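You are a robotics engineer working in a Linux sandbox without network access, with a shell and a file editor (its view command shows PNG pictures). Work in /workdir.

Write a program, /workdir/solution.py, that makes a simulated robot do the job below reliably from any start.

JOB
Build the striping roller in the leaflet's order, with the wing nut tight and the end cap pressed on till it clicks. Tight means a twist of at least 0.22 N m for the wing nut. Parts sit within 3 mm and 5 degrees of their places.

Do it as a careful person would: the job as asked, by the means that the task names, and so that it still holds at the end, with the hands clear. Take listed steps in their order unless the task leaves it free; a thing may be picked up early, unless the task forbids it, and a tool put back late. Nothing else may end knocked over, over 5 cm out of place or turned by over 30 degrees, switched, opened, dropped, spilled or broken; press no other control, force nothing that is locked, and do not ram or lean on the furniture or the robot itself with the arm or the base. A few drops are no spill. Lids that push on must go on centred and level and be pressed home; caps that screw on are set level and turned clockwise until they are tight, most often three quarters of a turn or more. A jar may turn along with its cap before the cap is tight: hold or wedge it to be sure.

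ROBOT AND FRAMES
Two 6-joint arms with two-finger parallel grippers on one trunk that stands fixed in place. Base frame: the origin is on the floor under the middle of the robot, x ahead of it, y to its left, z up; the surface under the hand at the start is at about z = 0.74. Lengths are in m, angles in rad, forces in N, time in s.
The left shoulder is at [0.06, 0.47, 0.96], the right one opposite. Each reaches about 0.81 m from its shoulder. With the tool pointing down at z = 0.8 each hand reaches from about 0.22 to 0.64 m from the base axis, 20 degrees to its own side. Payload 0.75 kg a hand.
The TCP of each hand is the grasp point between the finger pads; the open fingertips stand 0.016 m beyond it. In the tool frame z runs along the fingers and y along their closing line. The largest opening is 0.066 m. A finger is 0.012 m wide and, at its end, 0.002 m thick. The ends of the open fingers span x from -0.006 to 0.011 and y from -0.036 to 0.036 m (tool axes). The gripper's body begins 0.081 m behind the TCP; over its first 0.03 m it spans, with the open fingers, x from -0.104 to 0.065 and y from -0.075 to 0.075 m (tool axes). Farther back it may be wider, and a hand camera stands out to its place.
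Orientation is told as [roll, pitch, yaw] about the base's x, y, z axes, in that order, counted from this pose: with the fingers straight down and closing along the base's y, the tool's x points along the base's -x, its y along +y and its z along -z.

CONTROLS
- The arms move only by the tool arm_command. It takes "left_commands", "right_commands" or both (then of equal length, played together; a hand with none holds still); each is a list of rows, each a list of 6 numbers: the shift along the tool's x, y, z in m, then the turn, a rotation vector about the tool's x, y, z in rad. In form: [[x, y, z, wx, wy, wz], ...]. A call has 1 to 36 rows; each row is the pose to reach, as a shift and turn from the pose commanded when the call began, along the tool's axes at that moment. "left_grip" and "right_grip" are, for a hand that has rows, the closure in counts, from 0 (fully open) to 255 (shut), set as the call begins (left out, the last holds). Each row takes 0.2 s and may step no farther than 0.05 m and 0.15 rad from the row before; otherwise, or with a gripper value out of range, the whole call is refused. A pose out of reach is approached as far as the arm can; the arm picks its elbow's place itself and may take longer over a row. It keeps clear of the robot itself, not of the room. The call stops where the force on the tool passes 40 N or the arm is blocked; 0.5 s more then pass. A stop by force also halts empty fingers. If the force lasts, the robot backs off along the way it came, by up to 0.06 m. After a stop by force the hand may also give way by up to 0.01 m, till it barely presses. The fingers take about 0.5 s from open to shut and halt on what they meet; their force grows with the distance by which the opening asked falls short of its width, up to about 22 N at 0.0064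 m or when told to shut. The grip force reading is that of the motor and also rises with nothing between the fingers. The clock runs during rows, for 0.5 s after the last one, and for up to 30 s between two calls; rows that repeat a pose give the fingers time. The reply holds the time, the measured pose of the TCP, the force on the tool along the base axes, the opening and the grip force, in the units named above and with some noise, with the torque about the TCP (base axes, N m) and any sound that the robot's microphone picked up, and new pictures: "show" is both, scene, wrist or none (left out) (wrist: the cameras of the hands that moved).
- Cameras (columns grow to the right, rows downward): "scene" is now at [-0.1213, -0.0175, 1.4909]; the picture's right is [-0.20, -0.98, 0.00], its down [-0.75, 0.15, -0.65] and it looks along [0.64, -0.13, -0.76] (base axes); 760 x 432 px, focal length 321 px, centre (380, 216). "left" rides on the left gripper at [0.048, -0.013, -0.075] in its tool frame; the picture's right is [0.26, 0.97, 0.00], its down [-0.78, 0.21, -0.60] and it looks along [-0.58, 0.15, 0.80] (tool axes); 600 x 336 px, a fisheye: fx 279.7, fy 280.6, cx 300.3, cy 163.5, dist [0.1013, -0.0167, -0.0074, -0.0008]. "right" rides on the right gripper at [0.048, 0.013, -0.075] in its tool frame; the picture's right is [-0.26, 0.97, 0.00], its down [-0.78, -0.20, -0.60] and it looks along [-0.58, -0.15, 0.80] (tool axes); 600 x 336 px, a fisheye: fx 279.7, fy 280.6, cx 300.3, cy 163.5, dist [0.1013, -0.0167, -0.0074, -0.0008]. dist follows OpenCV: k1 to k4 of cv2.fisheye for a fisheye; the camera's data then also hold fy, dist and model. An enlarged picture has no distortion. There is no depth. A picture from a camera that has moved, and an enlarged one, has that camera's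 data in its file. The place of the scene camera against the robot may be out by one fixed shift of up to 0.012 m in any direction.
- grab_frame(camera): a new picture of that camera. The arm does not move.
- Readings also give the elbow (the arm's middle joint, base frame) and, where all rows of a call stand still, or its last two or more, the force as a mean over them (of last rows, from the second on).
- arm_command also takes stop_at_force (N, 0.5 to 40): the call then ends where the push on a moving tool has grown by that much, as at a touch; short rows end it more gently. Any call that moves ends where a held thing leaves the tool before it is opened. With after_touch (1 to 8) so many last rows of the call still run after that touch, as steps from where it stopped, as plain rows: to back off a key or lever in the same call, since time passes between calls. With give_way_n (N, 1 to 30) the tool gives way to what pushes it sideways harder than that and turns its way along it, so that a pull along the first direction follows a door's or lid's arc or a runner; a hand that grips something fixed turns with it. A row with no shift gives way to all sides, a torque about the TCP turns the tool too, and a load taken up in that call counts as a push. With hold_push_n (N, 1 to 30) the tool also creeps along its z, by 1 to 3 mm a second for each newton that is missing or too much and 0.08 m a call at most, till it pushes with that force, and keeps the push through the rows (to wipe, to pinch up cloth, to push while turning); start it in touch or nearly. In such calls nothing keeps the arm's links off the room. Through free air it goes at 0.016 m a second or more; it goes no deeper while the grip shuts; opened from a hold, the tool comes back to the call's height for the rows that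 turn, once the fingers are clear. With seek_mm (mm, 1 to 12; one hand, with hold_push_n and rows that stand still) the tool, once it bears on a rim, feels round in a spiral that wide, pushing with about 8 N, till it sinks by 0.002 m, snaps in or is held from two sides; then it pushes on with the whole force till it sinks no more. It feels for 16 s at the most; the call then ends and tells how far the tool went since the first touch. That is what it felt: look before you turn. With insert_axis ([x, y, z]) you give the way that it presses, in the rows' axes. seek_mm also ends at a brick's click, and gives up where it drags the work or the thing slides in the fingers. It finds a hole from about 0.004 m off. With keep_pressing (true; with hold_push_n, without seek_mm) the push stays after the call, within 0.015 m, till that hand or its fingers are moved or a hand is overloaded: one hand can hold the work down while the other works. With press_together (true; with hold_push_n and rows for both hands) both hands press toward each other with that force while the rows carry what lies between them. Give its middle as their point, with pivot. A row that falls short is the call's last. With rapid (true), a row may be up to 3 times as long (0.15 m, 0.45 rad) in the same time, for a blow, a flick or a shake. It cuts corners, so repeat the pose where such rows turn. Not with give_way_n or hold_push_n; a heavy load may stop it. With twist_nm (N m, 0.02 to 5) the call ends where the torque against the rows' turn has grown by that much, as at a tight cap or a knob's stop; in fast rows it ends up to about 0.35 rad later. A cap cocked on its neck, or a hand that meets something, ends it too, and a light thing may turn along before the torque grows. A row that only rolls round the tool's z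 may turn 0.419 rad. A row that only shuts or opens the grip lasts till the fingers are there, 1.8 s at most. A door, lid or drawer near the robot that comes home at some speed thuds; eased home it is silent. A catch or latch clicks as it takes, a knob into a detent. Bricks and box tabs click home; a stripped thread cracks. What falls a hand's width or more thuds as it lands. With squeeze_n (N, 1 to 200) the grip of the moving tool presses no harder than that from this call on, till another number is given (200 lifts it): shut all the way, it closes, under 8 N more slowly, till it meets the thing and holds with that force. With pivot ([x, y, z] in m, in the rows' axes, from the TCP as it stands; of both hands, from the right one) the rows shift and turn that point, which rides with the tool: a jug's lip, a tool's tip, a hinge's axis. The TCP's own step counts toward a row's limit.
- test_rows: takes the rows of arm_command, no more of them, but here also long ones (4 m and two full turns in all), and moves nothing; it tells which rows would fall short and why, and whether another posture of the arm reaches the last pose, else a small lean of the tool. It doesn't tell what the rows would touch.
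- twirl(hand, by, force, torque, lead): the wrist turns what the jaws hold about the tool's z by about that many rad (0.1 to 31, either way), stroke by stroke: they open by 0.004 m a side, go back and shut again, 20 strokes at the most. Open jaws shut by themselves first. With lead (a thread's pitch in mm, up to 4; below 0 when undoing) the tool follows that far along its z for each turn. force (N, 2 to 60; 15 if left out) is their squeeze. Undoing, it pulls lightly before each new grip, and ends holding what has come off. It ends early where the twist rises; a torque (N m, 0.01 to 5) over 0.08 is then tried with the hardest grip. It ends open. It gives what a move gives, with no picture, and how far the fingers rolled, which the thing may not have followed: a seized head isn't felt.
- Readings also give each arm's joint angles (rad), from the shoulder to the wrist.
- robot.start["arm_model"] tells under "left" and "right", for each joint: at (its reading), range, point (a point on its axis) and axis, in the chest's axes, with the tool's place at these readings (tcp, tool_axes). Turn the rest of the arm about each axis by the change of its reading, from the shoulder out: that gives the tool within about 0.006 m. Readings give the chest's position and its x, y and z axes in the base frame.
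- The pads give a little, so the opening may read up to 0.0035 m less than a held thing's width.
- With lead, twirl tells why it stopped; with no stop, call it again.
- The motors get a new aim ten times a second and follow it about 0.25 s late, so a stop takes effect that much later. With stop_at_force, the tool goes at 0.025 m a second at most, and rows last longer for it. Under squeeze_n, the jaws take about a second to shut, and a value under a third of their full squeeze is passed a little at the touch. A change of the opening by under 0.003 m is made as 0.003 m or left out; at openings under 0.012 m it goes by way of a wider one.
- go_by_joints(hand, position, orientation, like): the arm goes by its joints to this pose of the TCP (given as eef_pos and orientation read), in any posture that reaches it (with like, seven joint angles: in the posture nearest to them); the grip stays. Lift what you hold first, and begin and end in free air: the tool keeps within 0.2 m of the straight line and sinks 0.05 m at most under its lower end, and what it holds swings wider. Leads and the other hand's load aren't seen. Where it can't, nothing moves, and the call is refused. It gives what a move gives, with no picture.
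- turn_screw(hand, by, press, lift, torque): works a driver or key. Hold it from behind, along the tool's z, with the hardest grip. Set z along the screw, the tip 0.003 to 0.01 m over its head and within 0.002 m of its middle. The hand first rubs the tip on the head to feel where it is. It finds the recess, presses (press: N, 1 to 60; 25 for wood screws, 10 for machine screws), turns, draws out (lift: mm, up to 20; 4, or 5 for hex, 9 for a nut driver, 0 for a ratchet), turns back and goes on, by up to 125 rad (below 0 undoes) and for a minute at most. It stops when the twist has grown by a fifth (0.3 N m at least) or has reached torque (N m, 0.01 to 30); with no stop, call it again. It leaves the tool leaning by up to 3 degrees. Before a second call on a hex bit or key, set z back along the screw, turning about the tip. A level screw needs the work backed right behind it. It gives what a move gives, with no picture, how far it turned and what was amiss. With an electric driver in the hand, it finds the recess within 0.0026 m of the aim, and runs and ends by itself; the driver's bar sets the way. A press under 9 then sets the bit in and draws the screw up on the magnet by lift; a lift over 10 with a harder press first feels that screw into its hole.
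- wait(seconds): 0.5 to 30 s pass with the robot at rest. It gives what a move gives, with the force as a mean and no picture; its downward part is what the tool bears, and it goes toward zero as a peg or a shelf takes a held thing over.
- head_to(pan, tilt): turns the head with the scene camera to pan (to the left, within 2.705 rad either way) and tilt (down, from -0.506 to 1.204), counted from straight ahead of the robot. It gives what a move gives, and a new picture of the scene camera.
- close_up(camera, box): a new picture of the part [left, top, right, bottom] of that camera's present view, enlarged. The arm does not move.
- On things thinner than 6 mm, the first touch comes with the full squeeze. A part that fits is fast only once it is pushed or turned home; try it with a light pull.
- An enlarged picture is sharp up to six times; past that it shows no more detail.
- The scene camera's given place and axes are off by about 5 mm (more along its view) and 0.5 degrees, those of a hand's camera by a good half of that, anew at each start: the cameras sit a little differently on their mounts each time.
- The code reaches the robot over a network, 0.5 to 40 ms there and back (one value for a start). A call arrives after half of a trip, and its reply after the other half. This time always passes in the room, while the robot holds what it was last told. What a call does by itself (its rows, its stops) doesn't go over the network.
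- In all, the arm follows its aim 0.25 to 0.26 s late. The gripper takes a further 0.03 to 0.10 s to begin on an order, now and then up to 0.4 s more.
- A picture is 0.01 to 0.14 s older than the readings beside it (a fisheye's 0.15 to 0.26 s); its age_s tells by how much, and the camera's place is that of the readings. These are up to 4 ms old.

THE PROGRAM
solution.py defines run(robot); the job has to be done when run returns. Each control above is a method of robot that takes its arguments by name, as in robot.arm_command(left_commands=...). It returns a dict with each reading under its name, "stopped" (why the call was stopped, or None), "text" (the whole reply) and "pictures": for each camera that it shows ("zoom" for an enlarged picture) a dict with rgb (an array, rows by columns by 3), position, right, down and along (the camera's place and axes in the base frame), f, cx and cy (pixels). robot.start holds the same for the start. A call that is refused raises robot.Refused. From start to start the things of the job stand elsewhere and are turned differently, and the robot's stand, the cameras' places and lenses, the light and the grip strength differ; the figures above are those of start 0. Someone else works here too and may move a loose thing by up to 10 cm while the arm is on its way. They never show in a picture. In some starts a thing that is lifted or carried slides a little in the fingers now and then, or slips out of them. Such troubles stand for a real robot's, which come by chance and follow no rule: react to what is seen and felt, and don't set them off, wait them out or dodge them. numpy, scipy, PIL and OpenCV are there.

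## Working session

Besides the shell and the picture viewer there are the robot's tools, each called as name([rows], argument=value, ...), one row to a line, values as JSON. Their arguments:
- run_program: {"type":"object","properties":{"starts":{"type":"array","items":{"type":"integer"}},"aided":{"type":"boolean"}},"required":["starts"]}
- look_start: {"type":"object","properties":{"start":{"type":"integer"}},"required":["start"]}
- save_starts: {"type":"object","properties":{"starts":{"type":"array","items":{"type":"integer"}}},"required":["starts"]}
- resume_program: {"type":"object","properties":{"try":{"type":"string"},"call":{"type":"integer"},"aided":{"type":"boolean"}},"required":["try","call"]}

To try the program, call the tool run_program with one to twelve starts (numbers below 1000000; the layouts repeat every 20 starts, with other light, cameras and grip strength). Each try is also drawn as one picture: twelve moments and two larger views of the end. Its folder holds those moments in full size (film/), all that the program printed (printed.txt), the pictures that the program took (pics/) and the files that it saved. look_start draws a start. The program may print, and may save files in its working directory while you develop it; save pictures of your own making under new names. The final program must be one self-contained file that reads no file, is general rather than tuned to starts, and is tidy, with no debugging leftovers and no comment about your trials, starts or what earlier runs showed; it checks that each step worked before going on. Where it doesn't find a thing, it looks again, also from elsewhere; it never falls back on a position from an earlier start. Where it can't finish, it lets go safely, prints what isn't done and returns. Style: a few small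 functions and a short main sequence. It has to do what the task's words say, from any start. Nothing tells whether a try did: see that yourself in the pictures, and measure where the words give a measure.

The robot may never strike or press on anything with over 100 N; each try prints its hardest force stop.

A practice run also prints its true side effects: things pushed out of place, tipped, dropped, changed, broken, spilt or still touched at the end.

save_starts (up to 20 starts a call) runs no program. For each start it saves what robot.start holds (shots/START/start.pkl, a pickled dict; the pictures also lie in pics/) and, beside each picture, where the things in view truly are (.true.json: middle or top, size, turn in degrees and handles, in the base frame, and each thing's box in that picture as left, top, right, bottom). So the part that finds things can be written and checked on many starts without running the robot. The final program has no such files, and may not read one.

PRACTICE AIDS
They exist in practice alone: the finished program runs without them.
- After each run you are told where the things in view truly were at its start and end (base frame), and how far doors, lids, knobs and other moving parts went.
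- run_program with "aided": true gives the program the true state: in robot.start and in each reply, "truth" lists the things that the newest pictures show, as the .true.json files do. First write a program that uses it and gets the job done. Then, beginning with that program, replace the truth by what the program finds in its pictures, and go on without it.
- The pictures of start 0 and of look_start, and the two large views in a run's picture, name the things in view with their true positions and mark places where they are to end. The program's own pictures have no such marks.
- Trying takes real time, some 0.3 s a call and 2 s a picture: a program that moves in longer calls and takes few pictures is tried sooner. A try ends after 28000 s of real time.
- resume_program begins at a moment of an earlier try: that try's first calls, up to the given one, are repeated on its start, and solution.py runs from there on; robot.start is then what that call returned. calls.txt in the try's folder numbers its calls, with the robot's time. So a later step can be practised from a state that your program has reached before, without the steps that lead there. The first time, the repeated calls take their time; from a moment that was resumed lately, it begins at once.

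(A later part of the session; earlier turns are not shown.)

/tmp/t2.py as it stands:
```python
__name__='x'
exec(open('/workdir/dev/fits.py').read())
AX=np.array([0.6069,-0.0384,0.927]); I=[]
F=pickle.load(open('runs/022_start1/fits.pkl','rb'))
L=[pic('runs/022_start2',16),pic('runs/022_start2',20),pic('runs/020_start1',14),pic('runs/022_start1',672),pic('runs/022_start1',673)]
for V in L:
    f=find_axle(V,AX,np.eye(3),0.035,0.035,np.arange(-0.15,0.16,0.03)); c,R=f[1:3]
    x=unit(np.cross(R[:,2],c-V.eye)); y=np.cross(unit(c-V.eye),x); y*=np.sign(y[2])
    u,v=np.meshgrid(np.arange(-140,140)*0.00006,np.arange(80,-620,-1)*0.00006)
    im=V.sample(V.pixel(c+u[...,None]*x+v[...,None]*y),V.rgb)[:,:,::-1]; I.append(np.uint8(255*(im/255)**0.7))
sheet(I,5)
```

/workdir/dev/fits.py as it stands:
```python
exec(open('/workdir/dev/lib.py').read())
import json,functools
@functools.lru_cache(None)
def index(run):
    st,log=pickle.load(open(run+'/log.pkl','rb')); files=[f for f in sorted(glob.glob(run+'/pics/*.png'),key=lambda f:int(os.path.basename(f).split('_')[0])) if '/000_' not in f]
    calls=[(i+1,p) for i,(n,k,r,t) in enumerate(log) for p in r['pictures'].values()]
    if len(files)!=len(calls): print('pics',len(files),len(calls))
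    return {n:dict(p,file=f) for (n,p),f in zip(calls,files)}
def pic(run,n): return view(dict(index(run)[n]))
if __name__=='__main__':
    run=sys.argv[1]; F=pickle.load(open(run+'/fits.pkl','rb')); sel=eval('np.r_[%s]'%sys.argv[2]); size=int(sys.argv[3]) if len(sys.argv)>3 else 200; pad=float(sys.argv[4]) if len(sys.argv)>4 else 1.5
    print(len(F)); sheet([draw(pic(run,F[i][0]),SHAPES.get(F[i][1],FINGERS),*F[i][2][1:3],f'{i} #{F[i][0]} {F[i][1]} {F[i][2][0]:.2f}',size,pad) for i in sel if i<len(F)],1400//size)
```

View /workdir/v/a.png

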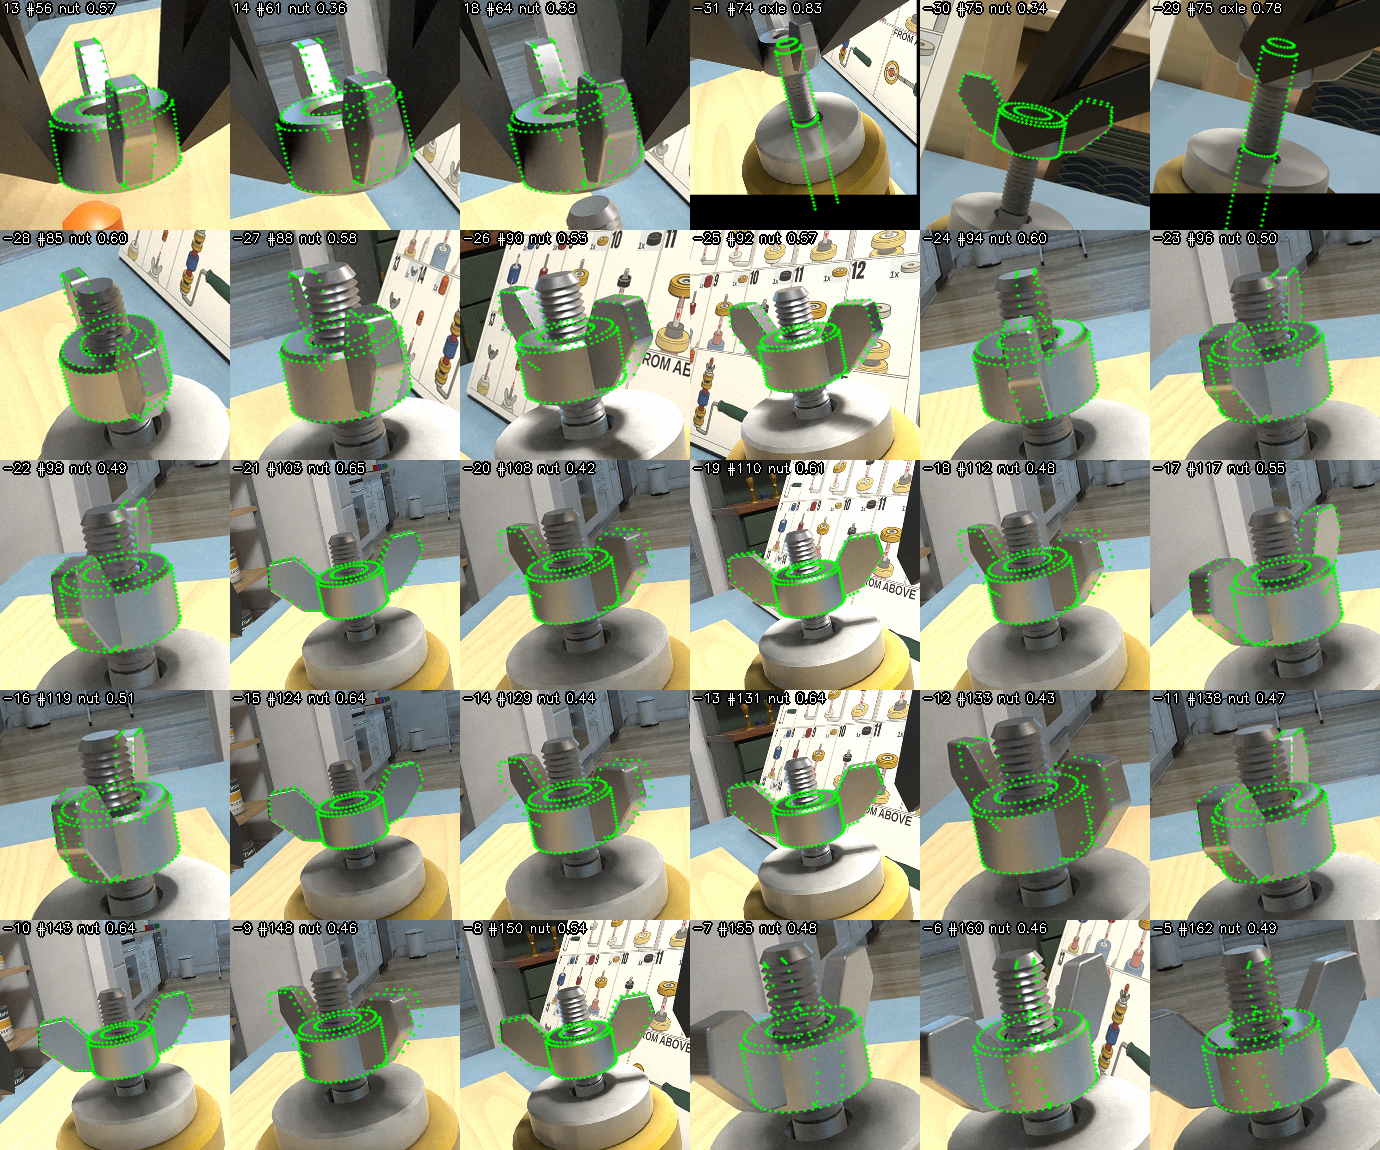

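```bash
cd /workdir; ls dev; wc -l dev/*.py; cat dev/b.sh; cat dev/base.py dev/kin.py dev/arm3.py
```

```text
arm2.py
arm3.py
b.sh
base.py
e1.py
e10.py
e11.py
e12.py
e13.py
e14.py
e2.py
e3.py
e4.py
e5.py
e6.py
e7.py
e8.py
e9.py
fits.py
hand.py
jq.py
kin.py
lib.py
mkres.py
mont.py
nut.py
plot.py
res.py
t1.py
t2.py
vis.py
   69 dev/arm2.py
   87 dev/arm3.py
   52 dev/base.py
   23 dev/e1.py
   16 dev/e10.py
    6 dev/e11.py
    5 dev/e12.py
    9 dev/e13.py
    6 dev/e14.py
   15 dev/e2.py
   13 dev/e3.py
   14 dev/e4.py
   27 dev/e5.py
   19 dev/e6.py
    4 dev/e7.py
   15 dev/e8.py
    5 dev/e9.py
   12 dev/fits.py
  181 dev/hand.py
    8 dev/jq.py
   30 dev/kin.py
   18 dev/lib.py
   21 dev/mkres.py
   12 dev/mont.py
   36 dev/nut.py
   15 dev/plot.py
   10 dev/res.py
   44 dev/t1.py
   66 dev/t2.py
  106 dev/vis.py
  944 total
cd /workdir/dev; cat base.py kin.py arm3.py vis.py t2.py hand.py "$@" > ../solution.py; python3 -c "exec(open('../solution.py').read())"
import numpy as np, cv2, pickle, time
from scipy import ndimage as ndi
from scipy.spatial.transform import Rotation as Rot
np.set_printoptions(precision=4,suppress=True,linewidth=160)
R0=np.diag([-1.,1,-1])
def rpy2R(a): return Rot.from_euler('xyz',a).as_matrix()@R0
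def R2rpy(R): return Rot.from_matrix(R@R0).as_euler('xyz')
def aim(az,tilt,roll=0): return rpy2R([0,-np.radians(tilt),np.radians(az)])@Rot.from_rotvec([0,0,np.radians(roll)]).as_matrix()
class Log:
    def __init__(s,robot):
        s.r=robot; s.start=robot.start; s.Refused=robot.Refused; s.log=[]; s.last=dict(robot.start)
    def __getattr__(s,n):
        def f(tag=None,**k):
            r=getattr(s.r,n)(**k)
            q={a:b for a,b in r.items() if a!='pictures'}
            q['pictures']={c:{a:b for a,b in p.items() if a!='rgb'} for c,p in r.get('pictures',{}).items()}
            s.log.append((n,k,q,tag)); s.last.update(r)
            return r
        return f
    def dump(s,name='log.pkl'):
        st={a:b for a,b in s.start.items() if a!='pictures'}
        pickle.dump((st,s.log),open(name,'wb'))
class Arm:
    def __init__(s,robot,side):
        s.rb=robot; s.side=side; s.p,s.R=s.meas()
    def meas(s):
        l=s.rb.last; return np.array(l[s.side+'_eef_pos']),rpy2R(l[s.side+'_orientation'])
    def joints(s,p,R,**k):
        r=s.rb.go_by_joints(hand=s.side,position=list(map(float,p)),orientation=list(map(float,R2rpy(R))),tag=(s.side,np.array(p),R),**k)
        s.p,s.R=np.array(p,float),R; return r
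    def row(s,p,R): return [float(x) for x in np.r_[s.R.T@(np.array(p)-s.p),Rot.from_matrix(s.R.T@R).as_rotvec()]]
    def path(s,poses,grip=None,**k):
        rows=[s.row(p,R) for p,R in poses]
        k[s.side+'_commands']=rows
        if grip is not None: k[s.side+'_grip']=grip
        r=s.rb.arm_command(tag=(s.side,np.array(poses[-1][0]),poses[-1][1]),**k)
        s.p,s.R=np.array(poses[-1][0],float),poses[-1][1]
        return r
    def to(s,p,R=None,step=0.03,hold=0,**k):
        R=s.R if R is None else R; p=np.array(p,float)
        w=Rot.from_matrix(s.R.T@R).as_rotvec()
        n=int(max(1,np.ceil(np.linalg.norm(p-s.p)/step),np.ceil(np.linalg.norm(w)/0.12)))
        P=[(s.p+(p-s.p)*t,s.R@Rot.from_rotvec(w*t).as_matrix()) for t in np.arange(1,n+1)/n]
        P+=P[-1:]*hold
        for i in range(0,len(P),36): r=s.path(P[i:i+36],**k)
        return r
def project(p,X):
    d=np.array(X)-p['position']; x,y,z=d@p['right'],d@p['down'],d@p['along']
    if p.get('model')=='fisheye':
        r=np.hypot(x,y); t=np.arctan2(r,z); k=p['dist']; td=t*(1+k[0]*t**2+k[1]*t**4+k[2]*t**6+k[3]*t**8)
        return np.stack([p['cx']+p['f']*td*x/r,p['cy']+p['fy']*td*y/r],-1)
    return np.stack([p['cx']+p['f']*x/z,p['cy']+p.get('fy',p['f'])*y/z],-1)
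class Kin:
    def __init__(s,start,side):
        m=start['arm_model'][side]; J=[0,1,3,4,5,6]; s.J=J
        c=np.array(start['chest position'])
        s.at=np.array(m['at'])[J]; s.pt=np.array(m['point'])[J]+c
        a=np.array(m['axis'])[J]; s.ax=a/np.linalg.norm(a,axis=1)[:,None]
        s.p0=np.array(m['tcp'])+c; s.R0=Rot.from_matrix(np.array(m['tool_axes']).T).as_matrix()
        s.range=np.array(m['range'])[J]
    def fk(s,q,jac=False):
        R=np.eye(3); t=np.zeros(3); A=[];P=[]
        for a,p,M in zip(s.ax,s.pt,Rot.from_rotvec(s.ax*(q-s.at)[:,None]).as_matrix()):
            A.append(R@a); P.append(R@p+t)
            t=t+R@(p-M@p); R=R@M
        p=R@s.p0+t; Rt=R@s.R0
        if not jac: return p,Rt
        A=np.array(A); return p,Rt,np.vstack([np.cross(A,p-np.array(P)).T,A.T])
    def ik(s,p,R,q):
        q=np.array(q,float)
        for i in range(40):
            a,B,J=s.fk(q,True); e=np.r_[p-a,Rot.from_matrix(R@B.T).as_rotvec()]
            if np.abs(e).max()<1e-6: break
            d=np.linalg.solve(J.T@J+1e-7*np.eye(6),J.T@e); q+=d*min(1,0.3/np.abs(d).max())
        return q
def grav(K,q):
    R=np.eye(3); t=np.zeros(3); P=[]
    for a,p,M in zip(K.ax,K.pt,Rot.from_rotvec(K.ax*(q-K.at)[:,None]).as_matrix()):
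        P.append(R@p+t); t=t+R@(p-M@p); R=R@M
    tcp,_,J=K.fk(q,True); e,w=P[2],P[4]; s=P[1]
    C=[(0.79,s+(e-s)*0.7,2),(0.74,(e+w)/2,3),(0.115,w,5),(0.65,w+0.5*(tcp-w),6)]
    return np.array([sum(np.cross(c-P[j],[0,0,-9.81*m])@J[3:,j] for m,c,n in C if j<n) for j in range(6)])
UP=np.array([0,0,1.])
def turn(v): return Rot.from_rotvec(v).as_matrix()
def rotvec(R): return Rot.from_matrix(R).as_rotvec()
class Short(Exception): pass
class Arm3:
    def __init__(s,rb,side):
        s.rb=rb; s.side=side; s.K=Kin(rb.start,side); s.sh=s.K.pt[1]
        s.q=s.K.at.copy(); s.read(); s.cp,s.cR=s.p.copy(),s.R.copy(); s.slip=np.zeros(6); s.bias=np.zeros(6)
    def read(s):
        l=s.rb.last; s.p=np.array(l[s.side+'_eef_pos']); s.R=rpy2R(l[s.side+'_orientation'])
        q=np.array(l[s.side+'_joint angles'])[s.K.J]; a,B,J=s.K.fk(q,True)
        s.q=q+np.linalg.solve(J[:3].T@J[:3]+1e-3*np.eye(6),J[:3].T@(s.p-a)); s.width=l[s.side+'_gripper_width']
        s.force=np.array(l[s.side+'_contact_force'])
    def az(s,p): return np.degrees(np.arctan2(p[1]-s.sh[1],p[0]-s.sh[0]))
    def out(s,p): d=np.r_[(np.array(p)-s.sh)[:2],0]; return d/np.linalg.norm(d)
    def solve(s,p,tilt,roll=0,yaw=None,q=None):
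        free=[0,1,2,4,5] if yaw is None else [0,1,2,3,4,5]
        R=aim(s.az(p)+(yaw or 0),tilt,roll); q=np.array([-np.radians(s.az(p)) if s.side=='left' else s.q[0],0.4,1.5,0,0.6,0]) if q is None else q.copy()
        if yaw is None: q[3]=0
        for i in range(60):
            a,B,J=s.K.fk(q,True); e=np.r_[p-a,0.2*rotvec(R@B.T)]; J=np.vstack([J[:3],0.2*J[3:]])[:,free]
            d=np.linalg.solve(J.T@J+1e-7*np.eye(len(free)),J.T@e); q[free]+=d*min(1,0.3/(np.abs(d).max()+1e-12))
            if np.abs(d).max()<1e-6: break
        if np.abs(e).max()>1e-3 or q[2]<0.25: raise Short(f'{p} {tilt} {q}')
        return q
    def offs(s,q,slip):
        t=grav(s.K,q)
        c=np.array([0,-4-2.17*t[1],-2.6*t[2],0,-1.5,0]); h=np.array([2+0.2*t[1],3.5+1.65*t[1],2.2*t[2],0,2.5,0])
        return (c+h*slip)/1000+s.bias
    def send(s,poses,grip=None,**k):
        P=[]; p0,Ra=s.cp,s.cR
        for p,R in poses:
            w=rotvec(Ra.T@R); n=int(max(1,np.ceil(np.linalg.norm(p-p0)/0.048),np.ceil(np.linalg.norm(w)/0.145)))
            P+=[(p0+(p-p0)*t,Ra@turn(w*t)) for t in np.arange(1,n+1)/n]; p0,Ra=p,R
        if grip is not None: k[s.side+'_grip']=int(grip)
        for i in range(0,len(P),36):
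            k[s.side+'_commands']=[np.r_[s.cR.T@(p-s.cp),rotvec(s.cR.T@R)].tolist() for p,R in P[i:i+36]]
            r=s.rb.arm_command(tag=(s.side,*P[i:i+36][-1]),**k); s.cp,s.cR=P[i:i+36][-1]; s.read()
            t=[l for l in r['text'].split('\n') if not l.startswith(('left_','right_','chest','head','clock')) and 'joints allow' not in l]
            if t: print('   >>',len(s.rb.log),t)
            if 'out of reach' in r['text']: raise Short(r['text'])
            if r['stopped']: s.cp,s.cR=s.p,s.R; break
        return r
    def play(s,Q,hold=1,**k):
        q=s.q; out=[]; slip=s.slip.copy()
        for qn in Q:
            new=np.clip(slip+(qn-q)/0.0007,-1,1)
            if not out and np.abs(new-slip)[1:3].max()>0.5: out.append(s.K.fk(np.r_[q[:3],qn[3],q[4],qn[5]]+s.offs(q,new)) if np.abs(qn-q)[[3,5]].max()<0.02 else s.K.fk(q+s.offs(q,new)))
            slip=new; q=qn; out.append(s.K.fk(q+s.offs(q,slip)))
        s.slip=slip; s.goal=q
        return s.send(out+out[-1:]*hold,**k)
    def line(s,p,tilt=None,roll=None,step=0.03,**k):
        tilt=s.tilt if tilt is None else tilt; roll=s.roll if roll is None else roll
        p=np.array(p,float); d=np.linalg.norm(p-s.p)
        n=int(max(1,np.ceil(d/step),np.ceil(abs(tilt-s.tilt)/6),np.ceil(abs(roll-s.roll)/6)))
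        T=list(np.arange(1,n+1)/n)
        if d/n>0.004: T=T[:-1]+[1-0.4/n,1-0.1/n,1]
        Q=[]; q=s.q
        for t in T: q=s.solve(s.p+(p-s.p)*t,s.tilt+(tilt-s.tilt)*t,s.roll+(roll-s.roll)*t,q=q); Q.append(q)
        s.tilt,s.roll=tilt,roll
        return s.play(Q,**k)
    def settle(s,p,tol=0.0007,n=4):
        for i in range(n):
            if np.linalg.norm(s.p-p)<tol: break
            s.line(p)
        return np.linalg.norm(s.p-p)
    def grip(s,g,n=3,**k): return s.send([(s.cp,s.cR)]*n,grip=g,**k)
    def jump(s,p,tilt,roll=0,yaw=None):
        q=s.solve(np.array(p,float),tilt,roll,yaw); s.slip=np.sign(q-s.q); q=q+s.offs(q,s.slip); p,R=s.K.fk(q)
        like=np.zeros(7); like[s.K.J]=q
        r=s.rb.go_by_joints(hand=s.side,position=p.tolist(),orientation=R2rpy(R).tolist(),like=like.tolist())
        s.cp,s.cR=p,R; s.tilt,s.roll=tilt,roll; s.read(); return r
def snap(rb,name,cam,box=None):
    r=rb.close_up(camera=cam,box=[float(b) for b in box]) if box is not None else rb.grab_frame(camera=cam)
    p=r['pictures']['zoom' if box is not None else cam]
    cv2.imwrite(name+'.png',p['rgb'][:,:,::-1]); rb.log[-1]=rb.log[-1][:3]+(name,)
    return r
def truth(r,name,near):
    T=[t for t in r.get('truth',[]) if t['name']==name]
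    return min(T,key=lambda t:np.linalg.norm(np.array(t['centre'])-near)) if T else None
def spy(rb,name,X,w=45):
    u,v=project(rb.scene,X); return snap(rb,name,'scene',[u-w*1.76,v-w,u+w*1.76,v+w])
def run(robot):
    rb=Log(robot)
    try: main(rb)
    except Short as e: print('SHORT',str(e)[-400:])
    finally: rb.dump()
```

```bash
cd /workdir; cat dev/vis.py dev/t2.py
```

```text
def unit(v): return v/np.linalg.norm(v,axis=-1,keepdims=True)
class Shape:
    def __init__(s,r,side,circles,wing=None): s.r=r/1000; s.side=np.array(side)/1000; s.circles=circles; s.wing=wing
    def outline(s,eye):
        """Points and tangents of the edges seen from eye (own frame)."""
        a0=np.arctan2(eye[1],eye[0]); half=np.arccos(min(0.99,s.r/np.hypot(*eye[:2]))); P=[];T=[];G=[]
        for g,(r,z,arc) in enumerate(s.circles):
            lo,hi={'all':(-np.pi,np.pi),'near':(-half,half),'far':(half,2*np.pi-half)}[arc]; n=int(8+1.1*(hi-lo)*r**0.75)
            a=a0+lo+(hi-lo)*(np.arange(n)+0.5)/n
            P.append(np.c_[r*np.cos(a),r*np.sin(a),np.full(n,z)]/1000); T.append(np.c_[-np.sin(a),np.cos(a),0*a]); G+=[g]*n
        z=np.linspace(*s.side,int(8+600*np.ptp(s.side)))
        for a in (a0-half,a0+half):
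            P.append(np.c_[0*z+s.r*np.cos(a),0*z+s.r*np.sin(a),z]); T.append(np.tile([0,0,1.],(len(z),1))); G+=[-1]*len(z)
        P,T,G=np.vstack(P),np.vstack(T),np.array(G)
        if s.wing is not None:
            W=np.array(s.wing,float); t=np.linspace(0.15,0.85,4)[:,None]; ww=[];tt=[];gg=[]
            for sx in (-1,1):
                for sy in (-1,1):
                    for k,(a,b) in enumerate(zip(W,W[1:])):
                        A,B=(np.array([sx*v[0],sy*WING_T,v[1]])/1000 for v in (a,b)); out=np.array([sx*(b-a)[1],0,-(b-a)[0]])
                        if sy*eye[1]>WING_T/1000 or out@(eye-A)>0: ww.append(A+(B-A)*t); tt.append(np.tile(unit(B-A),(4,1))); gg+=[10+k]*4
            P,T,G=np.vstack([P]+ww),np.vstack([T]+tt),np.r_[G,gg]
        s.G=G
        return P,T
WING_T=1.6
class Wire:
    def __init__(s,lines):
        t=np.linspace(0.1,0.9,12)[:,None]; L=np.array(lines)/1000
        s.P=np.vstack([a+(b-a)*t for a,b in L]); s.T=np.repeat(unit(L[:,1]-L[:,0]),len(t),0); s.G=np.repeat(np.arange(len(L)),len(t))
    def outline(s,eye): return s.P,s.T
FINGERS=Wire([[(x,g*(33+y),z) for x,y,z in l] for g in (-1,1) for l in ([(0,1.5,0),(1,8.5,-11)],[(0,0,0),(-9.7,0,-0.2)],[(-9.7,0,-0.2),(-15,1.3,-13.8)])])
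def ring(r,h,c,hub=False):
    return Shape(r,(c,h-c),[(r-c,h,'all'),(r,h-c,'near'),(r,c,'near'),(r-c,0,'near'),(4.4,h-0.6,'all')]+([(11.4,h,'all')] if hub else []))
SHAPES={'disc':ring(17,8,0.7),'narrow':ring(23,11,1.5,True),'wide':ring(23,26,1.5,True),'short':ring(12,9,0.7),'long':ring(12,16,0.7),
 'nut':Shape(9,(0.8,9.5),[(8.3,10.2,'all'),(9,9.5,'near'),(9,0.8,'near'),(5,10.2,'all')],[(9,1.8),(13.7,3.1),(20.8,11.2),(19.9,17),(12.5,17),(8.4,10.2)]),
 'cap':Shape(8,(0.5,13.6),[(8,13.6,'near'),(8,8.7,'near'),(8,0.4,'near')]),
 'axle':Shape(4,(-60,-1.7),[(3,0,'all'),(4,-1.7,'near'),(4,-26,'near')])}
class View:
    def __init__(s,pic):
        s.eye=np.array(pic['position']); s.axes=np.array([pic['right'],pic['down'],pic['along']]); s.f=pic['f']; s.mid=np.array([pic['cx'],pic['cy']])
        s.rgb=pic['rgb']; s.fine=np.log(pic['rgb'].astype(np.float32)+30); s.log=cv2.GaussianBlur(s.fine,(0,0),1.2); s.fine=s.fine.mean(2)
    def pixel(s,X):
        d=(X-s.eye)@s.axes.T; return s.mid+s.f*d[...,:2]/d[...,2:]
    def sample(s,uv,img=None):
        uv=uv.astype(np.float32); return cv2.remap(s.log if img is None else img,uv[...,0],uv[...,1],cv2.INTER_LINEAR,borderMode=cv2.BORDER_REPLICATE)
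    def edges(s,shape,c,R):
        P,T=shape.outline((s.eye-c)@R); P=P@R.T; uv=s.pixel(c+P); t=unit(s.pixel(c+P+1e-4*T@R.T)-uv)
        return P,uv,np.c_[-t[:,1],t[:,0]]
    def search(s,shape,centres,turns,slack,keep=6):
        k=s.f*slack/np.linalg.norm(centres.mean(0)-s.eye); sc=min(1,2/k)
        im=cv2.resize(s.log,None,fx=sc,fy=sc,interpolation=cv2.INTER_AREA); gx,gy=(cv2.Sobel(im,-1,a,1-a)/8 for a in (1,0))
        g=np.array([((gx*np.cos(a)+gy*np.sin(a))**2).sum(2) for a in np.arange(12)*np.pi/12]); m=g.max(0)
        g=(g>0.88*m)*m/(m+0.035**2)
        M=np.array([cv2.GaussianBlur(cv2.dilate(x,np.ones((3,3))),(0,0),1.2) for x in g.astype(np.float32)]); M[:,[0,-1]]=M[:,:,[0,-1]]=0
        C=((centres-s.eye)@s.axes.T).astype(np.float32); S=[]
        for R in turns:
            P,_,n=s.edges(shape,centres.mean(0),R); P,n=P[::2],n[::2]; b=np.round(np.arctan2(n[:,1],n[:,0])*12/np.pi).astype(int)%12; P=(P@s.axes.T).astype(np.float32)
            w=np.float32(s.f*sc)/(C[:,2:]+P[:,2]); u,v=(np.clip((C[:,i:i+1]+P[:,i])*w+np.float32((s.mid[i]+0.5)*sc),0,M.shape[2-i]-1).astype(np.int32) for i in (0,1))
            S.append(M[b,v,u].mean(1))
        S=np.array(S); best=S.max(0); out=[]
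        for _ in range(keep):
            i=best.argmax(); out.append((best[i],centres[i],turns[S[:,i].argmax()])); best[np.linalg.norm(centres-centres[i],axis=1)<4*slack]=-1
        return out
    def refine(s,shape,c,R,slack=0.001,stiff=0.002,hide=None):
        c0,R0_=c,R
        for sig in np.geomspace(slack,0.00012,12):
            P,uv,n=s.edges(shape,c,R); k=s.f/np.linalg.norm(c-s.eye); sig=max(sig*k,1.0); t=np.arange(-int(2.5*sig)-2,int(2.5*sig)+3)
            prof=s.sample(uv[:,None]+n[:,None]*t[:,None]); g=np.linalg.norm(prof[:,2:]-prof[:,:-2],axis=2)/2
            a,m,b=g[:,:-2],g[:,1:-1],g[:,2:]; peak=(m>a)&(m>=b); at=t[2:-2]+0.5*(a-b)/np.minimum(a+b-2*m,-1e-9)*peak
            w=peak*m**2/(m**2+0.02**2)*np.exp(-0.5*(at/sig)**2); i=w.argmax(1); e=at[np.arange(len(i)),i]; w=w.max(1)
            inside=((uv>3)&(uv<np.array(s.rgb.shape[1::-1])-4)).all(1)
            if hide is not None: inside&=~hide(c+P)
            w=w*inside
            J=np.stack([((s.pixel(c+P+1e-5*d)-uv)*n).sum(1)*1e5 for d in [*np.eye(3),*(np.cross(x,P) for x in np.eye(3))]],1)
            pr=np.r_[[0.01*k]*3,[stiff*k]*3]**2
            d=np.linalg.solve(J.T@(J*w[:,None])+np.diag(pr),J.T@(w*e)+pr*np.r_[c0-c,rotvec(R0_@R.T)])
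            c=c+d[:3]; R=turn(d[3:])@R
        s.dbg=(uv,n,e,w,shape.G,k)
        return w.sum()/max(inside.sum(),0.6*len(w)),c,R
def lattice(c,eye,across,deep,step,n=5):
    z=unit(c-eye); x=unit(np.cross(z,UP)); a=np.arange(-across,across+1e-9,step); d=np.linalg.norm(c-eye)
    A,B,D=(g.reshape(-1,1) for g in np.meshgrid(a,a,np.linspace(-deep,deep,n)))
    return eye+(z*d+x*A+np.cross(z,x)*B)*(1+D/d)
def locate(V,shape,c,R,across,deep,lean,yaws=(0,),hide=None,keep=6,stiff=0.002):
    z=unit((c-V.eye)*[1,1,0]); x=np.cross(z,UP); L=lean if np.ndim(lean) else [-lean,0,lean] if lean else [0]
    turns=[turn(a*z+b*x)@R@turn(y*UP) for a in L for b in ([0] if shape is SHAPES['axle'] else L) for y in yaws]
    C=V.search(shape,lattice(c,V.eye,across,deep,0.001,9 if deep>0.02 and shape is SHAPES['axle'] else 5),turns,0.0008,keep)
    return max((V.refine(shape,c,R,hide=hide,stiff=0.04 if shape is SHAPES['axle'] else stiff) for _,c,R in C),key=lambda f:f[0])
PITCH=0.00125
def on_thread(V,c,R):
    """Moves a rod's tip to the distance and height at which the thread's ripple shows."""
    eye=(V.eye-c)@R; a=np.arctan2(eye[1],eye[0])+np.linspace(-0.7,0.7,7)[:,None]; z=np.arange(-0.07,0.04,0.0002)
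    P=np.stack(np.broadcast_arrays(0.004*np.cos(a),0.004*np.sin(a),z),-1)
    g=V.sample(V.pixel(c+P@R.T),V.fine).mean(0); g=g-ndi.gaussian_filter1d(g,4)
    scales=np.arange(0.8,1.25,0.005); waves=g*np.exp(2j*np.pi*z*scales[:,None]/PITCH); j=np.abs(waves.sum(1)).argmax()
    A=np.abs(ndi.gaussian_filter1d(waves[j],6)); A=A/(A+0.3*A.max()+1e-9); n=int(122/scales[j])
    k=np.r_[np.full(40,-1.),np.ones(n),np.full(40,-1.)]; m=np.correlate(A-0.3,k,'valid')/len(k); i=m.argmax()
    return V.eye+(c+(z[i+40+n]+0.0017)*R[:,2]-V.eye)*scales[j],m[i]
def find_axle(V,c,R,across,deep,leans,bare=0.06):
    ax=Shape(4,(-1000*min(bare,0.06),-1.7),SHAPES['axle'].circles); z=unit((c-V.eye)*[1,1,0]); out=[]
    C=V.search(ax,lattice(c,V.eye,across,deep,0.001,9),[turn(a*z)@R for a in leans],0.0008)
    for _,c,Q in C:
        out.append((*on_thread(V,c,Q),Q))
    b,m,P=max(out,key=lambda f:f[1])
    sc,c,Q=locate(V,ax,b,P,0.002,0.001,0.02,stiff=0.04) if m>0.26 else max((V.refine(ax,c,Q,stiff=0.04) for _,c,Q in C),key=lambda f:f[0])
    return sc,c,Q,sc,m
AX=np.array([0.6069,-0.0384,0.927]); TILT=45
ORDER=['end disc','narrow foam ring','short spacer','narrow foam ring','long spacer','wide foam ring','long spacer','narrow foam ring','short spacer','narrow foam ring','end disc']
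H={'end disc':.008,'narrow foam ring':.011,'short spacer':.009,'long spacer':.016,'wide foam ring':.026,'wing nut':0.017,'end cap':0.016}
HOME={'left':[0.42,0.30,0.97],'right':[0.36,-0.22,0.97]}; SPOT=np.array([0.40,0.02,0.756])
ZB={}
def free(r,name):
    return [t for t in r['truth'] if t['name']==name and np.linalg.norm(np.array(t['centre'])[:2]-AX[:2])>0.02]
def stack(rb): return sorted([(t['centre'][2],t['name'],t['centre'][:2],t['tilt'],t['yaw']) for t in rb.grab_frame(camera='scene')['truth'] if np.linalg.norm(np.array(t['centre'])[:2]-AX[:2])<0.02])
def touch(A,g):
    for k in range(14):
        z=0.783-0.002*k; A.line(np.r_[g[:2],z])
        if A.p[2]-z>0.003: break
    ZB[A.side]=A.p[2]+0.002; print('touch',A.side,A.p[2],k)
BOX=[190,0,410,220]
def pick(rb,A,name,c,n,ahead=0.005):
    for k in range(4):
        u=A.out(c); g=np.r_[(c-ahead*u)[:2],ZB.get(A.side,0.78)]
        A.line(np.r_[(g-0.015*u)[:2],max(A.p[2]-0.05,0.87)],TILT,step=0.04)
        if k==0: snap(rb,f'{n}_h',A.side)
        A.line(g-0.015*u+0.035*UP)
        r=snap(rb,f'{n}_a{k}',A.side,BOX); t=truth(r,name,c); c2=np.array(t['centre'])
        if np.linalg.norm(c2-c)<0.002: break
        print('moved',c,c2); c=c2; A.line(A.p+0.06*UP)
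        if np.linalg.norm((c-A.sh)[:2])>0.715: return False
    if A.side not in ZB: touch(A,g); g[2]=ZB[A.side]; A.line(g+0.006*UP)
    else: A.line(g+0.004*UP)
    A.line(g); snap(rb,f'{n}_b',A.side,BOX)
    A.grip(255,5); A.z=A.p[2]
    A.line(A.p+0.08*UP); r=snap(rb,f'{n}_d',A.side,BOX); t=truth(r,name,A.p); d=(t['centre']-A.p)*1000
    print(n,name,A.side,'width',A.width,'held',np.round([d@u,d@np.cross(UP,u),d[2]],1),t['tilt'])
    return A.width>0.005
def relay(rb,L,name,c,n):
    if not pick(rb,L,name,c,f'{n}L'): L.grip(0); return
    g=SPOT-0.008*L.out(SPOT); L.line(np.r_[g[:2],0.85]); L.line(np.r_[g[:2],L.z]); L.grip(0,4); L.line(L.p+0.08*UP); L.line(HOME['left'],step=0.04)
def fetch(rb,L,R,name,n):
    for k in range(5):
        c=np.array(min(free(rb.grab_frame(camera='scene'),name),key=lambda t:np.linalg.norm(np.array(t['centre'])-R.sh))['centre'])
        if np.linalg.norm((c-R.sh)[:2])>0.70: R.line(HOME['right'],step=0.04); relay(rb,L,name,c,f'{n}_{k}'); continue
        if pick(rb,R,name,c,f'{n}_{k}R'): return
        R.grip(0)
    raise Short('fetch')
def both(rb,name,cam='left',X=AX,w=50):
    p=rb.grab_frame(camera=cam)['pictures'][cam]; u,v=project(p,X); return snap(rb,name,cam,[u-w,v-w,u+w,v+w])
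def thread(rb,A,name,n,depth=0.016):
    h=H[name]; u=A.out(AX); B=np.array([u,np.cross(UP,u),UP])
    A.line(np.r_[A.p[:2],0.975],step=0.04); A.line(AX-0.008*u+0.032*UP); rng=np.random.default_rng(len(rb.log)); ax=AX.copy()
    for j in range(10):
        for k in range(4):
            t=truth(rb.grab_frame(camera=A.side),name,A.p); e=ax+(h/2+0.003)*UP-t['centre']
            if np.abs(e[:2]).max()<0.0008 and abs(e[2])<0.0016: break
            if np.linalg.norm(e)>0.04: raise Short('lost')
            A.line(A.p+e)
        snap(rb,f'{n}_e{j}',A.side,[225,10,375,160]); g=A.p.copy(); c0=np.array(t['centre'])
        A.line(g-0.010*UP,step=0.003); r=snap(rb,f'{n}_f{j}',A.side,[225,10,375,160]); t=truth(r,name,A.p)
        print('  peck',j,k,np.round(B@(c0-AX)*1000,1),np.round(B@(t['centre']-AX-h/2*UP)*1000,1),np.round(B@(A.p-g)*1000,1),t['tilt'],truth(r,'roller frame',AX)['centre'])
        if t['centre'][2]-h/2<AX[2]-0.0025: break
        A.line(g+0.002*UP); ax=AX+np.r_[rng.uniform(-1,1,2)*0.001*min(1+j/2,2),0]
    else: raise Short('peck')
    if depth: A.line(A.p-depth*UP,step=0.004); snap(rb,f'{n}_g',A.side,[225,10,375,160])
def letgo(rb,A,n):
    A.grip(0,4); A.line(A.p-0.04*A.out(AX)+0.05*UP); snap(rb,f'{n}_k',A.side); print('  let go',stack(rb)[-1:])
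def setup(rb,head=True):
    L=Arm3(rb,'left'); R=Arm3(rb,'right')
    R.jump(HOME['right'],TILT); L.jump(HOME['left'],TILT)
    rb.scene=rb.head_to(pan=0.0,tilt=0.75)['pictures']['scene']
    return L,R
```

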